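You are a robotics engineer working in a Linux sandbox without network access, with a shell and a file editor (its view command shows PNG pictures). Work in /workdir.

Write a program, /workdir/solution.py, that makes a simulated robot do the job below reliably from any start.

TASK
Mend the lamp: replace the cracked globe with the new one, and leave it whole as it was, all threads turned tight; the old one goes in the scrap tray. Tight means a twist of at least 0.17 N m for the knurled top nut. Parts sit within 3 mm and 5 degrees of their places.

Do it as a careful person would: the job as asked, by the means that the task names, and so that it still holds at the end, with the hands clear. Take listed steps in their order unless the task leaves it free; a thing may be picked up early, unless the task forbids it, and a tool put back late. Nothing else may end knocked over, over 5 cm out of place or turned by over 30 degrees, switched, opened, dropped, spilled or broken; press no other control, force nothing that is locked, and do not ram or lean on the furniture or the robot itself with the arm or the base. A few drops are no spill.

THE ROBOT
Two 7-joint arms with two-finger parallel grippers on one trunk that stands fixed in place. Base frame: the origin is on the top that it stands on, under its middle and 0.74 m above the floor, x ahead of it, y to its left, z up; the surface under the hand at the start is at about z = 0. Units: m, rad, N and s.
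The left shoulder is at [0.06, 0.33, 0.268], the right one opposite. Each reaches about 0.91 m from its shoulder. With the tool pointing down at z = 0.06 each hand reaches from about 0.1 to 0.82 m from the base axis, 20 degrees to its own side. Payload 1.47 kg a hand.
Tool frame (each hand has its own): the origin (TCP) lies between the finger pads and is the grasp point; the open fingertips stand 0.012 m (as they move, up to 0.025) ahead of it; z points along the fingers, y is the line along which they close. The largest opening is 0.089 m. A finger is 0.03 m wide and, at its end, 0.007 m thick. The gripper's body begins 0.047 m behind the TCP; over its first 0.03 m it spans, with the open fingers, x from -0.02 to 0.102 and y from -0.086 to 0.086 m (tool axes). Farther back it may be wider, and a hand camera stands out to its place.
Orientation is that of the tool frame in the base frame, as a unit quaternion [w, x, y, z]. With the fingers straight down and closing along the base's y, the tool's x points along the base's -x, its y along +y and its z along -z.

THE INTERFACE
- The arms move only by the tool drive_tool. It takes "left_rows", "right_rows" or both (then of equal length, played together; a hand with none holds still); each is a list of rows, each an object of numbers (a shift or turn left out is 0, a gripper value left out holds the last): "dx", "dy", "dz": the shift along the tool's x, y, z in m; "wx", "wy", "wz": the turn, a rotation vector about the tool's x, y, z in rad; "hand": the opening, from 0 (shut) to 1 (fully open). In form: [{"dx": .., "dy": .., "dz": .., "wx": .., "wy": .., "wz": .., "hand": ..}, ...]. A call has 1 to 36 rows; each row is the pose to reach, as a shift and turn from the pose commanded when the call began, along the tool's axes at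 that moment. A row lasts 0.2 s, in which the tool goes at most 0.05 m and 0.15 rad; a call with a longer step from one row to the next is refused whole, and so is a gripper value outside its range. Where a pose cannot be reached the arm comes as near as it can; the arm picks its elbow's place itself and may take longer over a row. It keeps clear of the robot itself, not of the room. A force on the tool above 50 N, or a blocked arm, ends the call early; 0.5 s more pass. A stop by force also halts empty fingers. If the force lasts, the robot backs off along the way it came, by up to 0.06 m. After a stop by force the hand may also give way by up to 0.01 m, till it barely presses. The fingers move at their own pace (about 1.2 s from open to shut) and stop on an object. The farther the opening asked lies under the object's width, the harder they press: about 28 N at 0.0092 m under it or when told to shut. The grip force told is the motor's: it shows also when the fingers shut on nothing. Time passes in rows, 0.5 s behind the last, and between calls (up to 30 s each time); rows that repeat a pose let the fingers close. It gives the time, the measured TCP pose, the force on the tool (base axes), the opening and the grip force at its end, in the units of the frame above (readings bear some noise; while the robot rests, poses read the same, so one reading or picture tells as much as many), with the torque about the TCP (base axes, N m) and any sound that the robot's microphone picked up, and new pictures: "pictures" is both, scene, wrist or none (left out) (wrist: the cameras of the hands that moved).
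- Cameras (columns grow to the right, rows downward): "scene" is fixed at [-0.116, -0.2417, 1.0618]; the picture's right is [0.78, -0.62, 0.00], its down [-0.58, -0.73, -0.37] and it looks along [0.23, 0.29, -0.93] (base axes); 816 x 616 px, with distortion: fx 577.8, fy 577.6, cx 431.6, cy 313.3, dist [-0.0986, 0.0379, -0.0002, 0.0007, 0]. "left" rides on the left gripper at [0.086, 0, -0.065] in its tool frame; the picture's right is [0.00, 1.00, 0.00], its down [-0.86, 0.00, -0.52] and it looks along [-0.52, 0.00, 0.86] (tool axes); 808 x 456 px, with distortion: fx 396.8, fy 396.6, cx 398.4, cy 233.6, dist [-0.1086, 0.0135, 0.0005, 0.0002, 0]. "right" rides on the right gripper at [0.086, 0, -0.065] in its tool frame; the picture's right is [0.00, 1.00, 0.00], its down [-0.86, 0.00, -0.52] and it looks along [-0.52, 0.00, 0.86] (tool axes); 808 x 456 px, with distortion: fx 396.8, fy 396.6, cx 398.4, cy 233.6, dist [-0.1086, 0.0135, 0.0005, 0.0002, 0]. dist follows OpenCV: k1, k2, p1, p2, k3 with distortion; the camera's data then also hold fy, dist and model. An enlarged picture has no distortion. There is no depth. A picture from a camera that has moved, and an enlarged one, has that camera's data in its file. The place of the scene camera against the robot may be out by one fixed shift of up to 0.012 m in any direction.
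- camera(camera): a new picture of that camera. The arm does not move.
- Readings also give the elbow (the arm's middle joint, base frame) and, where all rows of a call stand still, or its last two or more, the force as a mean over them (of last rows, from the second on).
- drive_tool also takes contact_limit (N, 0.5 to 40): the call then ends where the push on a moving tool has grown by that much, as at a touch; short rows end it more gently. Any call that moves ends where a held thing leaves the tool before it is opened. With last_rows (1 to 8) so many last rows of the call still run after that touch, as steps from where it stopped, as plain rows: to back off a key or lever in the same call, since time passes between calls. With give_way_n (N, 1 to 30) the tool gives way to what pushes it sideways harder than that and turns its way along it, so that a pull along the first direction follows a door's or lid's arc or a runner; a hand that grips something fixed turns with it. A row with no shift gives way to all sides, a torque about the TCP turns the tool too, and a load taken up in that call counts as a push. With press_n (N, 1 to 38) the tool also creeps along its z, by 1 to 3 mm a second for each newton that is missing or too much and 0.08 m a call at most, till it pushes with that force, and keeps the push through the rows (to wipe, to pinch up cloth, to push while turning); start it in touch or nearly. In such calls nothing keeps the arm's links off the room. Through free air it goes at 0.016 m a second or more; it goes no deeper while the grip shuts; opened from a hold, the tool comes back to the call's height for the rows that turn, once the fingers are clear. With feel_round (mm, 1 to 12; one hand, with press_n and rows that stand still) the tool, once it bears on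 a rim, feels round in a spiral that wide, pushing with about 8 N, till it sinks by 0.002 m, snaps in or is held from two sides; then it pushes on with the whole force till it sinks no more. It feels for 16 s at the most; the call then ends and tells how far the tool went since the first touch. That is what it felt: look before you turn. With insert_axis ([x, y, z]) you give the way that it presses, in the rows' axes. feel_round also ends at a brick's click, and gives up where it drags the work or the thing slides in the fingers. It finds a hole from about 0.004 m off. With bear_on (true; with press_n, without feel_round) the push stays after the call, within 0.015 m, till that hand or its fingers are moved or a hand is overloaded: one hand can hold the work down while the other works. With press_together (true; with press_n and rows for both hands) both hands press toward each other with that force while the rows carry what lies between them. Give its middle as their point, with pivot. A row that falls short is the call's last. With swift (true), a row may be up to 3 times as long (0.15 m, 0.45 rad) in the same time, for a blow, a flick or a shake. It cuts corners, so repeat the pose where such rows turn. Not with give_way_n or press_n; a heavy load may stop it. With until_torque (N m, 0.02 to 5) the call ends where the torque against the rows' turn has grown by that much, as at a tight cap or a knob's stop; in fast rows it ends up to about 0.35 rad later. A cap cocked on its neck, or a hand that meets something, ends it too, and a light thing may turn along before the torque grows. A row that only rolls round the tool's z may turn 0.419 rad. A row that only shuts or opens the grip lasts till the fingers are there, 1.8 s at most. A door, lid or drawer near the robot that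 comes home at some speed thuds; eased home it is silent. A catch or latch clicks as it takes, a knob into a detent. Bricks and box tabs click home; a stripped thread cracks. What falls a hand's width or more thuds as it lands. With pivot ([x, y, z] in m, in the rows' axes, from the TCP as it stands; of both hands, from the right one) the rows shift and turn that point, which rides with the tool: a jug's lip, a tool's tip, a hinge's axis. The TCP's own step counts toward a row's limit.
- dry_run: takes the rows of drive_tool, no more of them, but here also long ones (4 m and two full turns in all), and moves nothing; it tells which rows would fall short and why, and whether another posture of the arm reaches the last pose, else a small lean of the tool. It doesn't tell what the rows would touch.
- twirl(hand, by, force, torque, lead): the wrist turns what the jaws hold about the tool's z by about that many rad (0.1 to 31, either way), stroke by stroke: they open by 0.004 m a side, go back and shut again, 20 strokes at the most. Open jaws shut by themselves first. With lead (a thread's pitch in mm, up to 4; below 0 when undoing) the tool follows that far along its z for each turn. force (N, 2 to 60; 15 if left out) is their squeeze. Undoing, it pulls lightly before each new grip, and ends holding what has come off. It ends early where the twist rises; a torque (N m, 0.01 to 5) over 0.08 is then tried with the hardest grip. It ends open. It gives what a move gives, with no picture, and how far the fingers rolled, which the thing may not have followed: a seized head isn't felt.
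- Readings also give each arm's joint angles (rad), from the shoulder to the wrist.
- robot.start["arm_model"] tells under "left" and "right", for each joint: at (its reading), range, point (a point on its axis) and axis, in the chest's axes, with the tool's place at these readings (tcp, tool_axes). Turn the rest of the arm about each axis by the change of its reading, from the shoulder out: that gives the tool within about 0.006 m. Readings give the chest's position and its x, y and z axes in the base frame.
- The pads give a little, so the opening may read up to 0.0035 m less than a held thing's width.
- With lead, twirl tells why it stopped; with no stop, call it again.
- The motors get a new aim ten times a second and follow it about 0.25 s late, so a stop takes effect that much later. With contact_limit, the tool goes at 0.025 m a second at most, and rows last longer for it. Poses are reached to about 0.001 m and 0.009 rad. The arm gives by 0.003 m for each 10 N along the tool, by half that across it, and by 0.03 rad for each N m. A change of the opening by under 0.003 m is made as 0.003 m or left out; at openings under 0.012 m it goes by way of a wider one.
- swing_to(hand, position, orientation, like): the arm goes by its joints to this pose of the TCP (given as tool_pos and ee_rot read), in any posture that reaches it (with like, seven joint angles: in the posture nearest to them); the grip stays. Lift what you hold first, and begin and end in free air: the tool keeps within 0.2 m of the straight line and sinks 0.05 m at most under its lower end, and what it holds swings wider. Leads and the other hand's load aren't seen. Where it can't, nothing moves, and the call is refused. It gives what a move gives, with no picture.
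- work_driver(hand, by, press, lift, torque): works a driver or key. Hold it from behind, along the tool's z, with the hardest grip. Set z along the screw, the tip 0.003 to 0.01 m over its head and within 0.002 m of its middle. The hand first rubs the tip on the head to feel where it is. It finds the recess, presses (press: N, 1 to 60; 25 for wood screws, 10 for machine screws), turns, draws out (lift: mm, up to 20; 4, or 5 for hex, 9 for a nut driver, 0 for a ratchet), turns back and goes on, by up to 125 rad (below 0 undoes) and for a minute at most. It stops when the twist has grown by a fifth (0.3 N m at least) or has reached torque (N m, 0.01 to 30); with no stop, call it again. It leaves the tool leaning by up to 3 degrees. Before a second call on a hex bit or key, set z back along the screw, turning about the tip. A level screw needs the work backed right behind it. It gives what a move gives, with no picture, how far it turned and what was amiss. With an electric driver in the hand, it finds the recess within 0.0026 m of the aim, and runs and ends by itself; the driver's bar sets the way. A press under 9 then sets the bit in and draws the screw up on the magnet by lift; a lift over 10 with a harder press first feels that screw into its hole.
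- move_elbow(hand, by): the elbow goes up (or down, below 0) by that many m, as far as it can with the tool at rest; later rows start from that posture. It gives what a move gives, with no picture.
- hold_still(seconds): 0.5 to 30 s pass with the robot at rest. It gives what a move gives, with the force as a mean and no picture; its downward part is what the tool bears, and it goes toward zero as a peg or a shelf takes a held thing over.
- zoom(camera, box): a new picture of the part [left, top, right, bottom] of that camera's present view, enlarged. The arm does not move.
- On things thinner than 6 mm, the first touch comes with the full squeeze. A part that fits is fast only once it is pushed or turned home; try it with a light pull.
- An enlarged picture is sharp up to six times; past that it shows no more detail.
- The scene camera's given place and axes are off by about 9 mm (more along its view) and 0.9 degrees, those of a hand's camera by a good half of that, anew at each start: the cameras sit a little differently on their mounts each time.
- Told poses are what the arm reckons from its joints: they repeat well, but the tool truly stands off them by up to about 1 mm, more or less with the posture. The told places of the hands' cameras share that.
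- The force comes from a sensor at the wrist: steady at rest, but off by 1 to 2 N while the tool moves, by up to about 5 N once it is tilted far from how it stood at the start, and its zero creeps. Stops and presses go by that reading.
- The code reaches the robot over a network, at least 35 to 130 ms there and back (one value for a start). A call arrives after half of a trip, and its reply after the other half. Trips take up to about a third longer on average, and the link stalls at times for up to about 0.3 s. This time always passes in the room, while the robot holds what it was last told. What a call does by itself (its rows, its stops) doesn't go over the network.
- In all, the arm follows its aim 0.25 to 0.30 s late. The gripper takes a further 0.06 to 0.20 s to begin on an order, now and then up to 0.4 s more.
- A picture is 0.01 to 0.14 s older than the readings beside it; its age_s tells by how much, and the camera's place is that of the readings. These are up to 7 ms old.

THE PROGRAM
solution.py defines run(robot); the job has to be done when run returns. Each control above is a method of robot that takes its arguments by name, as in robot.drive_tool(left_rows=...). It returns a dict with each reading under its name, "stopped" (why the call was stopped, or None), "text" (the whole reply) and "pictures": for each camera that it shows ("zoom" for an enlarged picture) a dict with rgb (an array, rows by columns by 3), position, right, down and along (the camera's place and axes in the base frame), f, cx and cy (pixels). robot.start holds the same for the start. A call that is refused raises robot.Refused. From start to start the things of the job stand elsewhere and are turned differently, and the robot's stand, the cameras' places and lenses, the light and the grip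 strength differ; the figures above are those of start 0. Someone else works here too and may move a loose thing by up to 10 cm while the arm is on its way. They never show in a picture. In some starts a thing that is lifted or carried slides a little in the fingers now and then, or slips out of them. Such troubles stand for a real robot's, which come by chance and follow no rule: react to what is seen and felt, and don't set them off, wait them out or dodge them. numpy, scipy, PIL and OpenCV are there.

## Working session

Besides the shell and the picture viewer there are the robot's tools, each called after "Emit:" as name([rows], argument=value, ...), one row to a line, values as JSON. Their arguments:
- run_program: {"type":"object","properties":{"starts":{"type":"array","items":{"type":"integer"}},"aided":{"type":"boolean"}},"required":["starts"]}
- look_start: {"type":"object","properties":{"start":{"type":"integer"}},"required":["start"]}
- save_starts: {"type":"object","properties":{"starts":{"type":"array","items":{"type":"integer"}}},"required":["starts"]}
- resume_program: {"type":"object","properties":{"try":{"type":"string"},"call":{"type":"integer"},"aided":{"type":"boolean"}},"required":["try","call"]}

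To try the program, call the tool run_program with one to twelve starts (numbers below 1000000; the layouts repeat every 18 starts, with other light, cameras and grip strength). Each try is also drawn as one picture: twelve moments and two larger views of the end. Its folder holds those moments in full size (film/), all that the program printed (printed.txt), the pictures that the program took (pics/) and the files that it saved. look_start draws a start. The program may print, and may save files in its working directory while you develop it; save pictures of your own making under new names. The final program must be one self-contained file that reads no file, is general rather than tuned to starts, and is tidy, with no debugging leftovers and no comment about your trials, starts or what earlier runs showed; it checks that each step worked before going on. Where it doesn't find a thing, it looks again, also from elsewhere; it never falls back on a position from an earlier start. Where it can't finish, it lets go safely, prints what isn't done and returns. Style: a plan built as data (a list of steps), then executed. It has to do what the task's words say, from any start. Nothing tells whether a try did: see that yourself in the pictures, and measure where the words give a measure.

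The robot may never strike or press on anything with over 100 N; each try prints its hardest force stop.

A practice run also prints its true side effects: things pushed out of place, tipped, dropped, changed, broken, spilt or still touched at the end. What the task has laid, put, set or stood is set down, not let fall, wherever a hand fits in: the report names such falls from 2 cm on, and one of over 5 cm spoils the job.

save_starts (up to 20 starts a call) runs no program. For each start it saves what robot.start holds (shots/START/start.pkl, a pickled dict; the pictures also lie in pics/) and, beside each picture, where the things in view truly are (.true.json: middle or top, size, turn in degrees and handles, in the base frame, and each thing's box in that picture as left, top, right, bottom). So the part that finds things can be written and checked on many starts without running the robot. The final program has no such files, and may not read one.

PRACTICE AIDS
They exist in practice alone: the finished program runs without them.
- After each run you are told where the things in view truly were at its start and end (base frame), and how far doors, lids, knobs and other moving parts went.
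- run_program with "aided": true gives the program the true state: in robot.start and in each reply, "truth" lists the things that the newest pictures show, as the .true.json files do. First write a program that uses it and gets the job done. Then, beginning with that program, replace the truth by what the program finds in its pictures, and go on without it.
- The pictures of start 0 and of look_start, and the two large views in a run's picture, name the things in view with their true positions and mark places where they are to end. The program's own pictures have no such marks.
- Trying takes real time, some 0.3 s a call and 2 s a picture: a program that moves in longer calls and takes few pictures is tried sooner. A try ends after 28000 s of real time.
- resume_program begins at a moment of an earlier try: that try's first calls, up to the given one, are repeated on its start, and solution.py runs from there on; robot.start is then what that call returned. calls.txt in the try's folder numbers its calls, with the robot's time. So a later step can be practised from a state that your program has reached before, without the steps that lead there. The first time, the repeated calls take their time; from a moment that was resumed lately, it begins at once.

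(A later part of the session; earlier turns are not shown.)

```bash
cd /workdir; cat src/j_work.py; cat dev/dbg.py dev/ed.py build.sh
```

```text
PROBES = [(0, 0), *(0.0016 * CIRCLE[[0, 10, 7, 17, 13, 3]]), *(0.0032 * CIRCLE[[0, 10, 5, 15, 2, 12, 8, 18]])]
TIGHT, TIGHT_ENOUGH = 0.32, 0.23
STROKES = (np.pi, np.pi / 2)
NUT_CLEAR = 0.035  # the opening at which the fingers pass round the nut
LEAD = THREAD_PITCH / (2 * np.pi)
WHOLE_THREAD = (THREAD_START - PARTS['top nut'].seat) / LEAD


class Job(Workshop):
    """The steps of the plan. Each can be begun again after a trouble, and goes on from how things stand."""

    def __init__(self, robot):
        super().__init__(robot)
        self.undone, self.push, self.last_arm = 0.0, 13.0, None
        self.spots, self.bad_spots = {}, []

    # ---- steps

    def survey(self):
        for name in ('lamp', 'tray', 'new globe'):
            if name not in self.things:
                self.hunt(name, [view for _, view in self.views])
        self.map_room()
        if not self.mounts:
            station = min((self.lamp_station(arm, 'top nut') for arm in self.arms), key=lambda s: s.cost)
            self.travel(station)
            self.last_arm = station.arm
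            self.sight(station.arm, 'lamp')
        self.set_scene_camera()

    def carry(self, name, goal):
        arm = next((arm for arm in self.arms if arm.load == name), None)
        if arm is None:
            station = self.station_to_take(name, goal)
            arm = self.last_arm = station.arm
            self.take(station, name)
        if goal == 'bench':
            return self.set_aside([arm])
        station = self.goal_station(arm, name, goal)
        if station.cost > 150 + self.goal_station(self.other(arm), name, goal).cost:
            self.set_aside([arm, self.other(arm)])
            raise Moved(f'the {name} is handed over')
        self.travel(station)
        if goal == 'tray':
            self.put_in_tray(arm)
        else:
            self.put_on_lamp(station)

    def loosen(self):
        twists = self.wrench(-0.08, lambda twists: len(twists) > 7 and max(twists[-3:]) < 0.09)
        if max(twists[-3:]) > 0.09:
            self.push = min(self.push + 2, 20)
            raise Trouble('the top nut does not come loose')

    def run_down(self):
        if 'top nut' not in self.stack:
            self.carry('top nut', 'lamp')
        station = self.reach_nut(1)
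        arm, axes, stops = station.arm, station.arm.aim[1], 0
        while self.undone > -4 and stops < 3:
            step = 0.4 if self.undone > station.roll + 1 else 0.1
            rolled = self.stroke(arm, station.roll, step=step, until_torque=0.06)
            stops = stops + 1 if rolled < station.roll - 0.1 else 0
            if stops and self.undone < 1.5:
                break
            self.shift_grip(arm, rolled, axes)
        arm.set_jaws(PARTS['top nut'].opening)
        self.rise(arm)
        if self.undone > 7:
            self.take(self.station_to_take('top nut', 'lamp'), 'top nut')
            raise Trouble('the top nut runs stiff, so it is started anew')

    def tighten(self):
        twists = self.wrench(0.06, lambda twists: np.mean(twists[-2:]) > TIGHT or np.sum(np.array(twists) > 0.2) > 7)
        if np.mean(sorted(twists)[-3:]) < TIGHT_ENOUGH:
            self.push = min(self.push + 2, 20)
            raise Trouble('the top nut is not tight yet')

    def inspect(self):
        for arm in self.arms:
            self.rise(arm)
        view = self.sight(self.last_arm, 'lamp')
        if fit([view], self.things['lamp'], ON_BENCH)[2] < 0.4:
            raise Trouble('the lamp does not look whole')

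    # ---- choosing

    def reluctance(self, station):
        return station.cost + 10 * (station.arm.side not in self.mounts) + 12 * (station.arm is not self.last_arm)

    def hand_with(self, name):
        part = PARTS[name]
        return np.vstack([finger_balls(part.opening), body_balls(part_at(name, part.grip * UP, -UP))])

    def lamp_station(self, arm, name, way=-1, coming_from=None):
        part = PARTS[name]
        least = max(ROD_TIP + part.grip + 0.012, 0.28)
        return self.station(arm, self.things['lamp'].foot, part.seat + part.grip,
                            [TRAVEL_HEIGHT, (TRAVEL_HEIGHT + least) / 2, least], 'lamp',
                            way * np.array(STROKES) if name == 'top nut' else [0.0], self.hand_with(name), coming_from,
                            part.solid.radius * (name not in self.stack))

    def bench_station(self, arm, name, foot, target, coming_from=None):
        return self.station(arm, foot, foot[2] + PARTS[name].grip, [TRAVEL_HEIGHT, 0.26, 0.18], target, [0.0],
                            self.hand_with(name), coming_from)

    def goal_station(self, arm, name, goal, coming_from=None):
        if goal == 'lamp':
            return self.lamp_station(arm, name, 1, coming_from)
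        return self.bench_station(arm, name, self.things['tray'].foot + TRAY_FLOOR * UP, 'tray', coming_from)

    def station_to_take(self, name, goal):
        """Chooses the arm that takes a part, with an eye to where the part is to go."""
        stations = [self.lamp_station(arm, name) if name in self.stack
                    else self.bench_station(arm, name, self.things[name].foot, name) for arm in self.arms]
        onward = np.zeros(2) if goal == 'bench' else np.array(
            [self.goal_station(s.arm, name, goal, s.postures[0]).cost for s in stations])
        onward = np.minimum(onward, onward[::-1] + 150)
        return stations[np.argmin([self.reluctance(station) for station in stations] + onward)]

    def free_spot(self, name, arms):
        """A place of bare bench for a part, near the lamp and in good reach of the arms."""
        ground, radius = GRID[:, :, 0], PARTS[name].solid.radius
        taken = list(self.things.values()) + [part_at(*spot) for spot in self.spots.items()]
        clearance = [np.linalg.norm(ground - thing.foot * [1, 1, 0], axis=2) - thing.radius for thing in taken]
        spare = np.min([self.room.bare] + clearance, 0) - radius
        distance = np.linalg.norm(ground - self.things['lamp'].foot, axis=2)
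        costs = strain(spare, 0.05) + 20 * abs(distance - 0.19) + strain(self.room.trust, 0.08) + BLOCKED * (spare < 0.01)
        for spot in self.bad_spots:
            costs += 30 * (np.linalg.norm(ground - spot, axis=2) < 0.05)
        for arm in arms:
            costs += 60 * np.maximum(abs(np.linalg.norm(ground - arm.chain.base, axis=2) - 0.45) - 0.15, 0)
        best = BLOCKED, None
        for _ in range(12):
            cell = np.unravel_index(costs.argmin(), costs.shape)
            if costs[cell] + 4 < best[0]:
                cost = costs[cell] + sum(self.bench_station(arm, name, ground[cell], 'bench').cost for arm in arms)
                best = min(best, (cost, ground[cell]), key=lambda choice: choice[0])
            costs[np.linalg.norm(ground - ground[cell], axis=2) < 0.06] += BLOCKED
        if best[1] is None:
            raise Trouble(f'there is no room for the {name}')
        return best[1]

    def set_scene_camera(self):
        """Corrects the scene camera by the lamp, and places the tray and the new globe better with it."""
        view, lamp = self.look('scene'), self.things['lamp']
        seen = self.matches('lamp', [view], lamp.foot, 0.06)
        if seen:
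            shift = view.pixels(seen[0].middle) - view.pixels(lamp.middle)
            self.mounts['scene'] = np.r_[0, 0, 0, shift[1] / view.f, -shift[0] / view.f, 0]
        self.views.append(('scene', view))
        for camera, view in self.views:
            view.remount(self.mounts.get(camera))
        for name in ('tray', 'new globe'):
            seen = self.matches(name, [view for _, view in self.views], self.things[name].foot, 0.09)
            self.things[name] = seen[0] if seen else self.things[name]
        self.map_room()

    # ---- taking

    def take(self, station, name):
        arm, part, on_lamp = station.arm, PARTS[name], name in self.stack
        self.travel(station)
        home = 'lamp' if on_lamp else name
        self.sight(arm, home)
        arm.opening = part.opening
        arm.drive(self.things[home].foot + (on_lamp * part.seat + part.solid.height + 0.04) * UP)
        view = self.sight(arm, home)
        body = self.things[home]
        if on_lamp:
            body = self.nut_on_lamp() if name == 'top nut' else self.part_on_lamp(view, name, 0.001)
        self.come_round(arm, name, body)
        if on_lamp and name == 'top nut':
            self.unscrew(station)
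        else:
            self.shut_on(arm, name)
            if on_lamp and not self.comes_free(arm, part.entry - part.seat + 0.005):
                raise Trouble(f'the {name} does not come off')
        position, axes = arm.pose
        aside = 0 if on_lamp else axes[:, 0] * (axes[:2, 0] @ (body.foot - position)[:2])
        arm.hold(name, part_at(name, position + aside + part.grip * axes[:, 2], -axes[:, 2]))
        if on_lamp:
            self.restack(self.stack[:-1])
        else:
            del self.things[name]
        self.rise(arm)

    def part_on_lamp(self, view, name, slack):
        lamp = self.things['lamp']
        expected = part_at(name, lamp.foot + PARTS[name].seat * UP)
        below = lamp_with(self.stack[:self.stack.index(name)], lamp.foot)
        body, _, found = fit([view], expected, [slack, slack, 0, 0, 0, 0], [below])
        return body if found > 0.4 else expected

    def nut_on_lamp(self):
        height = min(PARTS['top nut'].seat + LEAD * max(self.undone, 0), THREAD_START)
        return part_at('top nut', self.things['lamp'].foot + height * UP)

    def come_round(self, arm, name, body):
        """Lowers the open fingers round a part."""
        arm.opening, grasp = PARTS[name].opening, body.foot + PARTS[name].grip * UP
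        if arm.aim[0][2] > grasp[2] + 0.04 or np.linalg.norm((arm.aim[0] - grasp)[:2]) > 0.002:
            arm.drive(grasp + 0.03 * UP)
        if arm.drive(grasp, step=0.005, contact_limit=5):
            raise Trouble(f'the fingers met something on their way round the {name}')

    def shut_on(self, arm, name):
        arm.set_jaws(0.0)
        if abs(arm.width - PARTS[name].width) > 0.004:
            raise Trouble(f'the fingers did not shut on the {name}')

    def comes_free(self, arm, way=0.012):
        """Pulls lightly at the gripped part, and goes back if the lamp holds it."""
        height = arm.pose[0][2]
        if not arm.rise_to(height + way, step=way / 10, contact_limit=7 + max(arm.reading('ft_force')[2], 0) / 2):
            return True
        arm.rise_to(height)
        return False

    # ---- the nut

    def reach_nut(self, way):
        """Brings open fingers round the nut on the lamp, to turn it that way; returns the station."""
        station = min((self.lamp_station(arm, 'top nut', way) for arm in self.arms), key=self.reluctance)
        arm = self.last_arm = station.arm
        self.travel(station)
        self.sight(arm, 'lamp')
        arm.opening = PARTS['top nut'].opening
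        arm.drive(self.nut_on_lamp().foot + 0.06 * UP)
        self.sight(arm, 'lamp')
        self.come_round(arm, 'top nut', self.nut_on_lamp())
        return station

    def face_flats(self, arm, way):
        """Feels the eight-sided nut's width at three rolls, and turns the fingers to where it is least."""
        widths = []
        for _ in range(3):
            self.shut_on(arm, 'top nut')
            widths.append(arm.width)
            arm.set_jaws(NUT_CLEAR)
            arm.roll(way * np.pi / 12)
        phase = np.angle(-np.dot(widths, np.exp(2j * np.pi * np.arange(3) / 3))) % (2 * np.pi) / 8
        arm.roll(way * (phase - np.pi / 4))

    def wrench(self, step, enough):
        """Turns the nut in small steps till the twists read are enough or the fingers ride up, and returns them.
        The hand bears straight down meanwhile, so that the loose lamp neither tips nor turns along."""
        way = np.sign(step)
        arm = self.reach_nut(way).arm
        self.face_flats(arm, way)
        force, torque, twists = arm.reading('ft_force'), arm.reading('ft_torque')[2], [0.0]
        self.shut_on(arm, 'top nut')
        width = arm.width
        for share in (0, 0.4, 0.8, 1, 1, 1):
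            arm.bear(force + share * self.push * UP)
        while len(twists) < 30 and not enough(twists) and arm.width < width + 0.0007:
            arm.bear(force + self.push * UP, step)
            self.undone, width = self.undone - step, min(width, arm.width)
            twists.append(way * (arm.reading('ft_torque')[2] - torque))
        for share in (0.3, 0, 0):
            arm.bear(force + share * self.push * UP)
        arm.set_jaws(PARTS['top nut'].opening)
        arm.aim = arm.pose
        self.rise(arm)
        return twists

    def stroke(self, arm, angle, pull=0.0, **options):
        """Grips the nut and turns it along its thread; returns how far the hand rolled."""
        self.shut_on(arm, 'top nut')
        halfway = arm.pose[1] @ turned(angle / 2 * UP)
        arm.roll(angle, LEAD * angle - pull, **options)
        rolled = angle / 2 + roll_between(halfway, arm.pose[1])
        self.undone -= rolled
        return rolled

    def shift_grip(self, arm, rolled, axes):
        """Lets the nut go after a stroke, and rolls the hand back to these axes."""
        arm.set_jaws(NUT_CLEAR)
        arm.roll(-rolled)
        arm.settle(self.nut_on_lamp().foot + PARTS['top nut'].grip * UP, axes)

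    def unscrew(self, station):
        """Turns the loosened nut till it is off its thread, and ends holding it."""
        arm, axes = station.arm, station.arm.aim[1]
        while self.undone < WHOLE_THREAD + 9:
            rolled = self.stroke(arm, station.roll, 0.0005)
            if self.undone > WHOLE_THREAD - 1 and self.comes_free(arm):
                return
            self.shift_grip(arm, rolled, axes)
            if rolled > station.roll / 2:
                raise Trouble('the wrist does not roll')
        self.undone = WHOLE_THREAD
        raise Trouble('the top nut does not come off')

    def start_thread(self, station):
        """Turns the nut, which lies on the rod, till its thread holds."""
        arm = station.arm
        arm.roll(station.roll, pauses=2, step=0.3, press_n=4, until_torque=0.08)
        if self.comes_free(arm):
            arm.hold(self.stack[-1], part_at('top nut', arm.pose[0] - PARTS['top nut'].grip * UP))
            self.restack(self.stack[:-1])
            raise Trouble('the thread did not take the top nut')
        self.undone = WHOLE_THREAD - station.roll

    # ---- putting

    def see_load(self, arm, view):
        """Measures how the part sits in the fingers."""
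        thought, axes = arm.holding, arm.pose[1]
        body, _, found = fit([view], thought, [0.0005, 0.0015, 0.001, 0, 0, 0], (), FIRST_FIT[3:], axes=axes)
        slid, _, slid_found = fit([view], thought, [0.004, 0.0015, 0.006, 0.005, 0.06, 0], (), FIRST_FIT, axes=axes)
        change = max(np.linalg.norm(slid.foot - thought.foot) / 0.0018, np.linalg.norm(slid.axis - thought.axis) / 0.03)
        if change > 1 and slid_found > found + 0.15:
            body, found = slid, slid_found
        if found > 0.35:
            arm.hold(arm.load, body)

    def bring_load(self, arm, foot, **options):
        """Moves the hand so that the held part stands upright with its foot there."""
        axes = arm.aim[1]
        lean = np.cross(axes @ arm.held.axis, UP)
        axes = turned(lean) @ axes if np.linalg.norm(lean) > 0.02 else axes
        return arm.drive(foot + arm.held.height / 2 * UP - axes @ arm.held.middle, axes, **options)

    def lower_load(self, arm, foot, entry):
        """Lowers the held part till it touches; returns how far it then stands above the foot given."""
        if not self.bring_load(arm, np.r_[foot[:2], entry + 0.005], step=0.005, contact_limit=5):
            if not self.bring_load(arm, foot - 0.01 * UP, step=0.002, contact_limit=3.5):
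                return -np.inf
        return arm.holding.foot[2] - foot[2]

    def stand_on(self, arm, foot, above):
        """Sets the held part down on a level place, coming from the height above."""
        name = arm.load
        self.bring_load(arm, foot + above * UP)
        if not -0.008 < self.lower_load(arm, foot, foot[2]) < 0.012:
            raise Trouble(f'the {name} does not come to stand where it should')
        self.things[name], arm.load = part_at(name, np.r_[arm.holding.foot[:2], foot[2]]), None
        arm.set_jaws(PARTS[name].opening)
        self.rise(arm)

    def set_aside(self, arms):
        """Stands the first arm's part on the bench, where the arms reach it. Larger parts choose their places first."""
        arm = arms[0]
        for name in self.stack[1:] + [arm.load]:
            if name not in self.spots:
                self.spots[name] = self.free_spot(name, arms)
        spot = self.spots.pop(arm.load)
        self.bad_spots.append(spot)
        self.travel(self.bench_station(arm, arm.load, spot, 'bench'))
        self.see_load(arm, self.look(arm.side, arm.holding))
        self.stand_on(arm, spot, 0.025)
        self.bad_spots.pop()

    def put_in_tray(self, arm):
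        view = self.look(arm.side, self.things['tray'])
        self.see_load(arm, view)
        self.sight(arm, 'tray', view)
        name = arm.load
        self.stand_on(arm, self.things['tray'].foot + TRAY_FLOOR * UP, 0.05)
        view = self.look(arm.side, self.things[name])
        if fit([view], self.things[name], ON_BENCH)[2] < 0.3:
            for stray in self.matches(name, [view], self.things[name].foot, 0.2)[:1]:
                self.things[name] = stray
                raise Moved(f'the {name} stands beside the tray')

    def put_on_lamp(self, station):
        arm, name = station.arm, station.arm.load
        part, top = PARTS[name], arm.aim[0][2]
        seat = THREAD_START if name == 'top nut' else part.seat
        hover = min(ROD_TIP + 0.02, top - part.grip)
        self.bring_load(arm, self.things['lamp'].foot + hover * UP - part.solid.radius * arm.aim[1][:, 0])
        view = self.look(arm.side, self.things['lamp'])
        self.see_load(arm, view)
        self.sight(arm, 'lamp', view)
        centre = self.things['lamp'].foot
        self.bring_load(arm, centre + hover * UP)
        for probe in PROBES:
            foot = centre + np.r_[probe, seat]
            if self.lower_load(arm, foot, part.entry) > part.leeway:
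                arm.roll(0.0, pauses=8, press_n=6)
            if arm.holding.foot[2] - seat < part.leeway:
                break
            arm.rise_to(arm.pose[0][2] + 0.005)
        else:
            raise Trouble(f'the {name} does not go onto the lamp')
        arm.load = None
        self.restack(self.stack + [name])
        if name == 'top nut':
            self.start_thread(station)
        arm.set_jaws(part.opening)
        self.rise(arm)

    # ---- after a trouble

    def recover(self, trouble):
        self.spots.clear()
        for arm in self.arms:
            if isinstance(trouble, Slipped) and arm.load and arm.width < 0.6 * PARTS[arm.load].width:
                self.things[arm.load], arm.load = part_at(arm.load, arm.holding.foot * [1, 1, 0]), None
            with suppress(Trouble):
                if not arm.load and arm.opening == 0:
                    arm.set_jaws(min(arm.width + 0.02, FULL_OPENING))
                self.rise(arm)

    def let_go(self):
        """Sets down what the hands still hold: on a free place, or else where they are."""
        for arm in self.arms:
            if arm.load:
                attempt(self, 'let go', Job.set_aside, [arm])
            if arm.load:
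                with suppress(Trouble):
                    arm.rise_to(0.02, step=0.01, contact_limit=4)
                    arm.load = None
                    arm.set_jaws(FULL_OPENING)
                    self.rise(arm)


PLAN = [
    ('find the lamp, the scrap tray and the new globe', Job.survey),
    ('loosen the top nut', Job.loosen),
    ('unscrew the top nut and set it aside', Job.carry, 'top nut', 'bench'),
    ('set the cowl aside', Job.carry, 'cowl', 'bench'),
    ('set the shade aside', Job.carry, 'shade', 'bench'),
    ('put the cracked globe in the scrap tray', Job.carry, 'cracked globe', 'tray'),
    ('fit the new globe', Job.carry, 'new globe', 'lamp'),
    ('put the shade back', Job.carry, 'shade', 'lamp'),
    ('put the cowl back', Job.carry, 'cowl', 'lamp'),
    ('start the top nut on its thread', Job.carry, 'top nut', 'lamp'),
    ('run the top nut down', Job.run_down),
    ('turn the top nut tight', Job.tighten),
    ('take the hands clear and look the lamp over', Job.inspect),
]


def attempt(job, title, step, *arguments):
    """Does a step, beginning it anew after each trouble; tells whether it got done."""
    for _ in range(10):
        try:
            step(job, *arguments)
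            return True
        except Trouble as trouble:
            print(f'{title}: {trouble}')
            job.recover(trouble)
    return False


def run(robot):
    job = Job(robot)
    for number, entry in enumerate(PLAN):
        if not attempt(job, *entry):
            job.let_go()
            print('Not done:', '; '.join(title for title, *_ in PLAN[number:]))
            return
    print('The lamp is mended.')


# ================================================================ DEV ONLY
import pickle, time, traceback
import builtins, resource
_log = open('log.txt', 'a', buffering=1) if not __name__ == '__main__' else None
def print(*a, **k):
    builtins.print(*a, **k, file=_log)
    if _log and a and str(a[0])[:1] not in ' =': builtins.print(*a, **k)
np.set_printoptions(precision=4, suppress=True, linewidth=200)
_S = {'n': 0, 'truth': {}, 'pic': 0, 't': 0}
def _v(x, k=1e3, p=1): return '[' + ' '.join(f'%.{p}f' % (k * a) for a in np.ravel(x)) + ']'
_short = {'new globe': 'new', 'lamp shade': 'shade', 'vent cowl': 'cowl', 'knurled top nut': 'nut', 'cracked globe': 'old', 'scrap tray': 'tray', 'lamp leaflet': 'leaf', 'lamp tank': 'tank'}
class _Proxy:
    def __init__(s, r): s.r = r; s.start = r.start; s.Refused = r.Refused; s.truth(r.start)
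    def truth(s, rep):
        out = ''
        for t in rep.get('truth') or []:
            if 'centre' not in t: continue
            n = _short.get(t['name'], t['name']); new = (t['centre'], t['yaw'], t['tilt']); old = _S['truth'].get(n)
            if old is None or np.abs(np.subtract(new[0], old[0])).max() > 0.0015 or abs(new[2] - old[2]) > 1 or (n in ('tank', 'tray', 'leaf') and abs(new[1] - old[1]) > 1):
                out += f' <{n} {_v(new[0], p=0)} y{new[1]:.0f} t{new[2]}>'; _S['truth'][n] = new
        return out
    def __getattr__(s, name):
        def f(**kw):
            try: rep = getattr(s.r, name)(**kw)
            except s.r.Refused as e: print('   REFUSED', name, e); raise
            _S['n'] += 1; _S['t'] = rep.get('time', _S['t']); _S['last'] = s.truth(rep)
            if name in ('camera', 'zoom'): print(f"  #{_S['n']} {name} {kw}{_S['last']}")
            return rep
        return f
_call = Arm.call
def _dcall(self, control, **kw):
    aim = self.aim if control != 'swing_to' else (np.array(kw['position']), Rotation.from_quat(np.roll(kw['orientation'], -1)).as_matrix())
    try: return _call(self, control, **kw)
    finally:
        p, R = self.pose; rows = kw.get(self.side + '_rows')
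        opt = {k[:7]: v for k, v in kw.items() if k in ('contact_limit', 'press_n', 'until_torque', 'give_way_n')}
        extra = [l for l in self.readings['text'].split('\n') if any(w in l for w in ('sound', 'thud', 'click', 'crack', 'short', 'slid'))]
        print(f"  #{_S['n']} t{_S['t']:.0f} {self.side[0]} {control[:5] + (' %.1f rolled %s' % (kw['by'], self.readings.get('fingers rolled')) if control == 'twirl' else '') if rows is None else 'rows%d wz%.2f' % (len(rows), rows[-1]['wz'])} {opt or ''} p{_v(p)} e{_v(p - aim[0])} r{_v(Rotation.from_matrix(R @ aim[1].T).as_rotvec(), p=0)} w{self.width * 1e3:.1f}/{float(self.reading('gripper_force')):.0f} F{_v(self.reading('ft_force'), 1)} T{self.reading('ft_torque')[2]:.2f} q{_v(self.posture, 1, 2)}"
              + (f" like{_v(kw['like'], 1, 2)}" if control == 'swing_to' and np.abs(self.posture - kw['like']).max() > 0.05 else '') + (f" STOP {self.readings['stopped'][:150]}" if self.readings['stopped'] else '') + _S.get('last', ''), *extra)
Arm.call = _dcall
_fit = fit
_names = {id(TANK): 'lamp', id(NEW_GLOBE): 'new', id(OLD_GLOBE): 'old', id(SHADE): 'shade', id(COWL): 'cowl', id(NUT): 'nut', id(ROD): 'rod'}
def fit(views, body, slack, others=(), reaches=(8, 5, 2.5, 2, 1.5), mount=None, axes=np.eye(3)):
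    out = _fit(views, body, slack, others, reaches, mount, axes)
    print(f"    fit {_names[id(body.solids[0][0])]} v{[getattr(v, 'number', 0) for v in views]} foot{_v(out[0].foot)} d{_v((out[0].middle - body.middle) @ axes)} tilt{_v(out[0].axis[:2], p=0)} found {out[2]:.2f}" + (f' mount{_v(out[1])}' if mount is not None else ''))
    return out
_search = search
def search(views, bodies, reach):
    out = _search(views, bodies, reach)
    print(f"    search {type(bodies[0]).__name__ if isinstance(bodies[0], Tray) else _names[id(bodies[0].solids[0][0])]} v{[getattr(v, 'number', 0) for v in views]} {reach}:", *[f'{s:.2f}{_v(b.foot[:2], p=0)}' for s, b in out[:3]])
    return out
_look = Workshop.look
def _dlook(self, camera, focus=None, picture=None):
    picture = picture or self.robot.camera(camera=camera)['pictures'][camera]
    view = _look(self, camera, focus, picture); view.number = _S['pic']; _S['pic'] += 1
    pickle.dump(dict(picture=picture, camera=camera, mount=self.mounts.get(camera), clear=np.packbits(view.clear), roomy=np.packbits(view.roomy), stack=list(self.stack), call=_S['n'],
                     things={k: (b.foot, getattr(b, 'yaw', b.axis)) for k, b in self.things.items()}, truth=dict(_S['truth']),
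                     arms={a.side: (a.pose, a.width, a.posture, a.load, a.load and (a.held.foot, a.held.axis)) for a in self.arms}), open(f'view_{view.number:03d}.pkl', 'wb'))
    return view
Workshop.look = _dlook
def _trace(cls, name):
    f = getattr(cls, name)
    def g(self, *a, **k):
        print(f' {name}', *[x if isinstance(x, str) else f'{x.arm.side} cost {x.cost:.1f} roll {x.roll}' if isinstance(x, Station) else x.side if isinstance(x, Arm) else '' for x in a])
        return f(self, *a, **k)
    setattr(cls, name, g)
for _n in ('travel', 'hunt', 'calibrate', 'take', 'set_aside', 'put_in_tray', 'put_on_lamp', 'wrench', 'unscrew', 'recover'): _trace(Job, _n)

import sys, types, os, copy
_mod = sys.modules['lampdev'] = types.ModuleType('lampdev')
for _c in (Job, Arm, Chain, Body, Tray, View, Room): _c.__module__ = 'lampdev'; setattr(_mod, _c.__name__, _c)
_solids = [TANK, GALLERY, ROD, NEW_GLOBE, OLD_GLOBE, SHADE, COWL, NUT]
class _P(pickle.Pickler):
    def persistent_id(s, o):
        if isinstance(o, _Proxy): return 'robot'
        if isinstance(o, Solid): return _solids.index(o)
def _dump(job, k):
    j = copy.copy(job); j.views = []
    for c, v in job.views:
        v = copy.copy(v); v.rgb = v.tones = None; v.colours = {WOOD: (v.colours[WOOD] > .5)}; j.views.append((c, v))
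    job.readings.pop('pictures', None)
    _P(open(f'state_{k}_call{_S["n"]}.pkl', 'wb')).dump((j, _S, k))
def _wrap(k, step):
    def g(job, *a):
        if _S.get('step') != k:
            _S['step'] = k; print(f'==== step {k} {PLAN[k - _S.get("skip", 0)][0]} at call {_S["n"]}')
            if k: _dump(job, k)
        return step(job, *a)
    return g
PLAN[:] = [(e[0], _wrap(k, e[1])) + e[2:] for k, e in enumerate(PLAN)]
_run = run
def run(robot):
    t = time.time(); proxy = _Proxy(robot)
    try:
        if 'arm_model' not in robot.start or robot.start['time'] > 0:
            class U(pickle.Unpickler):
                def persistent_load(s, i): return proxy if i == 'robot' else _solids[i]
            job, S, k = U(open(open('/workdir/dev/resume.txt').read().strip(), 'rb')).load()
            _S.update(S); _S['skip'] = k; _S['step'] = None; del PLAN[:k]
            Job.__new__ = lambda c, *a: job if a else object.__new__(c); Job.__init__ = lambda s, r: None
        _run(proxy)
    except Exception: print(traceback.format_exc())
    print('real', round(time.time() - t), 'cpu', round(time.process_time()), 'sim', _S['t'], 'pics', _S['pic'], 'MB', resource.getrusage(0).ru_maxrss // 1024)
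def sub(f,a,b,n=1):
    f='/workdir/src/'+[x for x in __import__('os').listdir('/workdir/src') if x.startswith(f)][0]
    s=open(f).read(); assert s.count(a)>=1,(f,a); open(f,'w').write(s.replace(a,b,n))
def between(f,a,b,new):
    f='/workdir/src/'+[x for x in __import__('os').listdir('/workdir/src') if x.startswith(f)][0]
    s=open(f).read(); i=s.index(a); j=s.index(b,i) if b else len(s); open(f,'w').write(s[:i]+new+s[j:])
#!/bin/sh
cd /workdir
cat src/*.py > final.py
if [ "$1" = final ]; then cp final.py solution.py; else cat final.py dev/dbg.py > solution.py; fi
python3 -m py_compile solution.py && wc -l solution.py
```

```bash
cd /workdir; cat src/c_vision.py src/d_search.py
```

```text
# ---------------------------------------------------------------- pictures

def colour_maps(rgb):
    """For each colour of the job, how surely each pixel has it (0 to 1), judged against the bench's wood."""
    red, green, blue = np.log(cv2.GaussianBlur(rgb, (0, 0), 0.8) + 4).transpose(2, 0, 1)
    a, b = red - green, blue - green
    wood = np.array([0.125, -0.17, np.log(110)])
    for spread in (0.09, 0.06, 0.06):
        near = (np.hypot(a - wood[0], b - wood[1]) < spread) & (green > np.log(55))
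        if near.mean() > 0.02:
            wood = np.array([np.median(x[near]) for x in (a, b, green)])
    a, b, light = a - wood[0], b - wood[1], green - wood[2]
    cool, tint = 0.8 * b - 0.6 * a, 0.8 * a + 0.6 * b
    tint = cv2.GaussianBlur(tint.astype(np.float32), (0, 0), 0.8)
    grey = ramp(abs(tint + 0.01), 0.08, 0.04)
    maps = {
        WOOD: ramp(cool - 0.08 * light, 0.11, 0.07) * ramp(cool, -0.30, -0.20) * ramp(abs(tint), 0.06, 0.035),
        GREEN: ramp(tint, -0.10, -0.18) * ramp(cool, 0.10, 0.18),
        BRASS: ramp(tint, -0.03, -0.055) * ramp(abs(tint + 0.03 - 0.43 * cool), 0.10, 0.06) * ramp(cool, 0.05, 0.0),
        SLATE: grey * ramp(cool, 0.14, 0.20) * ramp(light, -1.9, -1.5) * ramp(light, 0.25, 0.05),
        GLASS: ramp(abs(tint + 0.2 * cool), 0.032, 0.016) * ramp(cool, 0.06, 0.11) * ramp(light, 0.06, 0.16),
        AMBER: ramp(cool, -0.04, -0.12) * ramp(light, -0.1, -0.3) * ramp(tint, 0.08, 0.04),
        BLUE: grey * ramp(cool, 0.22, 0.27) * ramp(cool, 0.46, 0.40),
        STEEL: grey * ramp(cool, 0.08, 0.14) * ramp(light, -0.2, 0.1),
    }
    return {colour: share.astype(np.float32) for colour, share in maps.items()}


class View:
    """A picture freed of distortion, with the camera's place and a mask of where the room shows in it."""

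    def __init__(self, picture, mount=None):
        rgb = np.asarray(picture['rgb'], np.float32)
        lens = np.array([[picture['f'], 0, picture['cx']], [0, picture.get('fy', picture['f']), picture['cy']],
                         [0, 0, 1.0]])
        self.size = (rgb.shape[1] + 60, rgb.shape[0] + 30)
        self.f, self.centre = picture['f'], np.array([picture['cx'] + 30, picture['cy'] + 15])
        plain = np.array([[self.f, 0, self.centre[0]], [0, self.f, self.centre[1]], [0, 0, 1.0]])
        dist = np.array(picture.get('dist', [0] * 5), float)
        source = cv2.initUndistortRectifyMap(lens, dist, None, plain, self.size, cv2.CV_32FC1)
        inside = cv2.remap(np.ones(rgb.shape[:2], np.uint8), *source, cv2.INTER_NEAREST)
        self.clear, self.roomy = cv2.erode(inside, np.ones((5, 5), np.uint8)), np.ones_like(inside)
        rgb = np.maximum(cv2.remap(rgb, *source, cv2.INTER_CUBIC), 0)
        self.colours, self.tones = colour_maps(rgb), np.sqrt(rgb + 4)
        self.told_eye = np.array(picture['position'], float)
        told_axes = np.array([picture[key] for key in ('right', 'down', 'along')], float).T
        self.told_axes = Rotation.from_matrix(told_axes).as_matrix()
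        self.remount(mount)

    def remount(self, mount):
        """Corrects the told place by a shift and a turn in the camera's axes, if these are known."""
        self.doubt, mount = (0.02, np.zeros(6)) if mount is None else (0.004, mount)
        self.eye = self.told_eye + self.told_axes @ mount[:3]
        self.axes = self.told_axes @ turned(mount[3:])

    def depth(self, points):
        return (points - self.eye) @ self.axes[:, 2]

    def pixels(self, points):
        local = (points - self.eye) @ self.axes
        return self.centre + self.f * local[..., :2] / np.maximum(local[..., 2:], 0.01)

    def place(self, pixels, height):
        """Where the rays through these pixels come to that height."""
        flat = (np.asarray(pixels, float) - self.centre) / self.f
        way = np.concatenate([flat, np.ones(flat.shape[:-1] + (1,))], -1) @ self.axes.T
        return self.eye + way * (height - self.eye[2]) / np.minimum(way[..., 2:], -1e-3)

    def sample(self, image, pixels):
        flat = np.clip(pixels, -9, 3000).astype(np.float32).reshape(-1, pixels.shape[-2], 2)
        return cv2.remap(image, flat, None, cv2.INTER_LINEAR).reshape(pixels.shape[:-1] + image.shape[2:])

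    def fill(self, image, points, value, corner=0, zoom=1):
        pixels = (np.clip(self.pixels(points), -9000, 9000) - corner) * zoom
        cv2.fillConvexPoly(image, cv2.convexHull(np.round(pixels * 8).astype(np.int32)), int(value), shift=3)

    def cover_balls(self, centres, radii, within=np.inf):
        """Marks where the robot shows; only what is nearer than within hides the things looked for."""
        for centre, radius, depth in zip(centres, radii, self.depth(centres)):
            if depth > radius:
                outline = centre + radius * CIRCLE @ frame_of(unit(centre - self.eye))[:, :2].T
                self.fill(self.clear if depth < within else self.roomy, outline, 0)

    def cover_body(self, body):
        for _, points in body.patches():
            self.fill(self.clear, body.middle + 1.1 * (points - body.middle), 0)

    def cover_fingers(self, tcp, axes, width, margin):
        tip, inner = fingertip(width) + margin, width / 2 - margin / 2
        finger = [(inner, tip), (inner + 0.009 + margin, tip), (inner + 0.015 + margin, tip - 0.016),
                  (inner + 0.024 + margin, tip - 0.05), (inner, tip - 0.05)]
        lever = [(inner + 0.004, tip - 0.042), (inner + 0.026 + margin, tip - 0.034), (0.086, -0.05), (0.012, -0.05)]
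        for side, corners in itertools.product((-1, 1), (finger, lever)):
            points = [(x * (0.015 + margin), side * y, z) for x in (-1, 1) for y, z in corners]
            self.fill(self.clear, tcp + np.array(points) @ axes.T, 0)


def edge_offsets(view, body, others, reach):
    """Follows the body's lines in the view: their points, normals in the picture, offsets there, and weights."""
    points, tangents, outward, colours = body.edges(view.eye)
    pixels = view.pixels(points)
    keep = view.sample(view.clear, pixels[None])[0] > 0
    for other in [body] + others:
        keep[keep] = ~other.hides(points[keep], view.eye)
    points, pixels, colours = points[keep], pixels[keep], colours[keep]
    if len(points) == 0:
        return points, pixels, np.zeros(0), np.zeros(0)
    along = unit(view.pixels(points + 1e-4 * tangents[keep]) - pixels + 1e-9)
    normal = along[:, ::-1] * [1, -1]
    normal *= np.sign(np.sum(normal * (view.pixels(points + 0.01 * outward[keep]) - pixels), 1, keepdims=True) + 1e-9)
    step = max(0.5, reach / 12)
    run = np.arange(-20, 21) * step
    grid = pixels[:, None, None] + normal[:, None, None] * run[:, None, None] \
        + along[:, None, None] * np.array([-1.5, 0, 1.5])[:, None]
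    if reach > 3:
        share = np.zeros(grid.shape[:2])
        for colour in set(colours):
            share[colours == colour] = view.sample(view.colours[colour], grid[colours == colour]).mean(2)
        strength = ndimage.correlate1d(share, np.r_[np.ones(6), 0, -np.ones(6)] / 6, axis=1)
    else:
        tones = view.sample(view.tones, grid).mean(2)
        slope = ndimage.gaussian_filter1d(tones, 1.5, axis=1, order=1) / step
        hue = slope - slope.mean(2, keepdims=True)
        strength = np.sqrt(np.sum(slope ** 2 + 8 * hue ** 2, 2)) / 1.5
    usable = ndimage.minimum_filter1d(view.sample(view.clear, grid).min(2), 5, axis=1)
    best = 1 + np.argmax((strength * usable * np.exp(-0.5 * (run / reach) ** 2))[:, 1:-1], 1)
    low, top, high = (strength[np.arange(len(best)), best + k] for k in (-1, 0, 1))
    offset = run[best] + step * np.clip((high - low) / (2 * np.maximum(2 * top - low - high, 1e-6)), -1, 1)
    return points, normal, offset, ramp(top, 0.15, 0.6) * usable[np.arange(len(best)), best]


def fit(views, body, slack, others=(), reaches=(8, 5, 2.5, 2, 1.5), mount=None, axes=np.eye(3)):
    """Fits a body's lines to the views; slack says how far it may shift along and turn about the axes.
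    With a mount, that is fitted too. Returns the body, the mount and the share of its lines that were found."""
    prior = np.r_[np.maximum(slack, 1e-6), np.array([0.007] * 3 + [0.008] * 3) * (1e-5 if mount is None else 1),
                  np.full(3 * len(views), 0.0004 if len(views) > 1 else 1e-6)]
    state = np.zeros(len(prior))
    if mount is not None:
        state[6:12] = mount
    for reach in reaches:
        rows, offsets, weights = [], [], []
        for k, view in enumerate(views):
            if mount is not None:
                view.remount(state[6:12])
            posed = body.moved(axes @ (state[:3] + state[12 + 3 * k:15 + 3 * k]), axes @ state[3:6])
            points, normal, offset, weight = edge_offsets(view, posed, list(others), reach)
            local = (points - view.eye) @ view.axes
            pull = view.f / local[:, 2:] * np.c_[normal, -np.sum(normal * local[:, :2], 1) / local[:, 2]]
            row = np.zeros((len(points), len(prior)))
            row[:, :3] = row[:, 12 + 3 * k:15 + 3 * k] = pull @ view.axes.T @ axes
            row[:, 3:6] = np.cross((points - posed.middle) @ axes, row[:, :3])
            row[:, 6:9], row[:, 9:12] = -pull, np.cross(pull, local)
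            rows.append(row), offsets.append(offset), weights.append(weight)
        rows, offsets, weights = (np.concatenate(x) for x in (rows, offsets, weights))
        change = np.zeros(len(prior))
        for scale in np.array([1.0, 0.6, 0.4, 0.3, 0.3]) * reach:
            trust = weights / (1 + ((offsets - rows @ change) / scale) ** 2) ** 2 / (1.5 + scale) ** 2
            change = np.linalg.solve(rows.T * trust @ rows + np.diag(prior ** -2.0),
                                     rows.T * trust @ offsets - state / prior ** 2)
        state += change
    found = np.sum((weights > 0.3) & (abs(offsets - rows @ change) < 1.0)) / max(len(offsets), 25)
    return body.moved(axes @ state[:3], axes @ state[3:6]), state[6:12], found

def likeness(view, body, shifts):
    """How well the body, shifted by each of these, matches the view's colours, and how much of it would show."""
    depth, middle, pixels = view.depth(body.middle), view.pixels(body.middle), view.pixels(body.middle + shifts)
    if depth < body.height / 2 + 0.03:
        return np.zeros((2, len(shifts)))
    span = view.f * body.radius / depth
    left, top, right, bottom = np.clip(np.r_[pixels.min(0) - span, pixels.max(0) + span], 0, 2000).astype(int)
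    if view.colours[body.colour][top:bottom, left:right].sum() < 0.25 * span ** 2:
        return np.zeros(len(shifts)), view.sample(view.clear, pixels[None])[0]
    places, patches = pixels - middle, list(body.patches())
    pixels = np.clip(view.pixels(np.vstack([points for _, points in patches])), -500, 1400)
    low, high = pixels.min(0), pixels.max(0) + 1
    zoom = min(1.0, 36 / min(high - low))
    corner, pad = low - 7 / zoom, np.ceil(abs(places).max(0) * zoom).astype(int) + 1
    size = np.ceil((high - low) * zoom).astype(int) + 15
    drawing = np.full(size[::-1], -1, np.int16)
    for colour, points in patches:
        view.fill(drawing, points, colour, corner, zoom)
    if body.hollow:
        ends = np.zeros((2,) + drawing.shape, np.uint8)
        for end, ring in zip(ends, body.mouths()):
            view.fill(end, ring, 1, corner, zoom)
        drawing[ends.all(0)] = -1
    window = np.array([[zoom, 0, pad[0] - corner[0] * zoom], [0, zoom, pad[1] - corner[1] * zoom]])

    def cut(image):
        return cv2.warpAffine(image, window, tuple(size + 2 * pad))

    def total(image, mask):
        return view.sample(cv2.matchTemplate(image, mask.astype(np.float32), cv2.TM_CCORR), (places * zoom + pad)[None])[0]

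    clear, score, weight, shown = cut(view.clear).astype(np.float32), 0, 1e-6, 0
    for colour in set(np.unique(drawing)) - {-1}:
        within = (drawing == colour).astype(np.uint8)
        band = cv2.dilate(within, cv2.getStructuringElement(cv2.MORPH_ELLIPSE, (11, 11))) - within
        has, area = cut(view.colours[colour]) * clear, np.maximum(total(clear, within), 0)
        contrast = total(has, within) / (area + 1) - total(has, band) / (total(clear, band) + 1)
        score, weight, shown = score + contrast * np.sqrt(area), weight + np.sqrt(area), shown + area
    return score / weight, shown / np.sum(drawing >= 0)


def search(views, bodies, reach):
    """Slides each body over the bench, as far as reach; returns the best matches as (score, body), best first."""
    step = 0.003 if reach < 0.2 else 0.006
    count = int(np.ceil(reach / 0.06 - 0.5)) * 2 + 1
    cells = int(0.06 / step)
    run = (np.arange(cells) - (cells - 1) / 2) * step
    shifts = np.array([(x, y, 0) for x in run for y in run])
    found = []
    for body in bodies:
        total, weight = np.zeros((2, count * cells, count * cells))
        for view in views:
            score, shown = np.zeros((2,) + total.shape)
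            for i, j in itertools.product(range(count), repeat=2):
                tile = np.s_[i * cells:(i + 1) * cells, j * cells:(j + 1) * cells]
                there = body.moved(np.array([i - count // 2, j - count // 2, 0]) * 0.06)
                score[tile], shown[tile] = (x.reshape(cells, cells) for x in likeness(view, there, shifts))
            score *= shown
            if len(views) > 1:
                score = 0.1 * score + 0.9 * ndimage.maximum_filter(score, 1 + 2 * int(view.doubt / step))
            total, weight = total + score, weight + shown
        score = total / (0.8 * weight + 0.2 * np.maximum(weight, 1.5))
        peaks = np.argwhere((score == ndimage.maximum_filter(score, int(0.05 / step))) & (score > 0.1))
        found += [(score[i, j], body.moved(np.r_[(np.array([i, j]) - (len(score) - 1) / 2) * step, 0]))
                  for i, j in peaks]
    return sorted(found, key=lambda match: -match[0])
```

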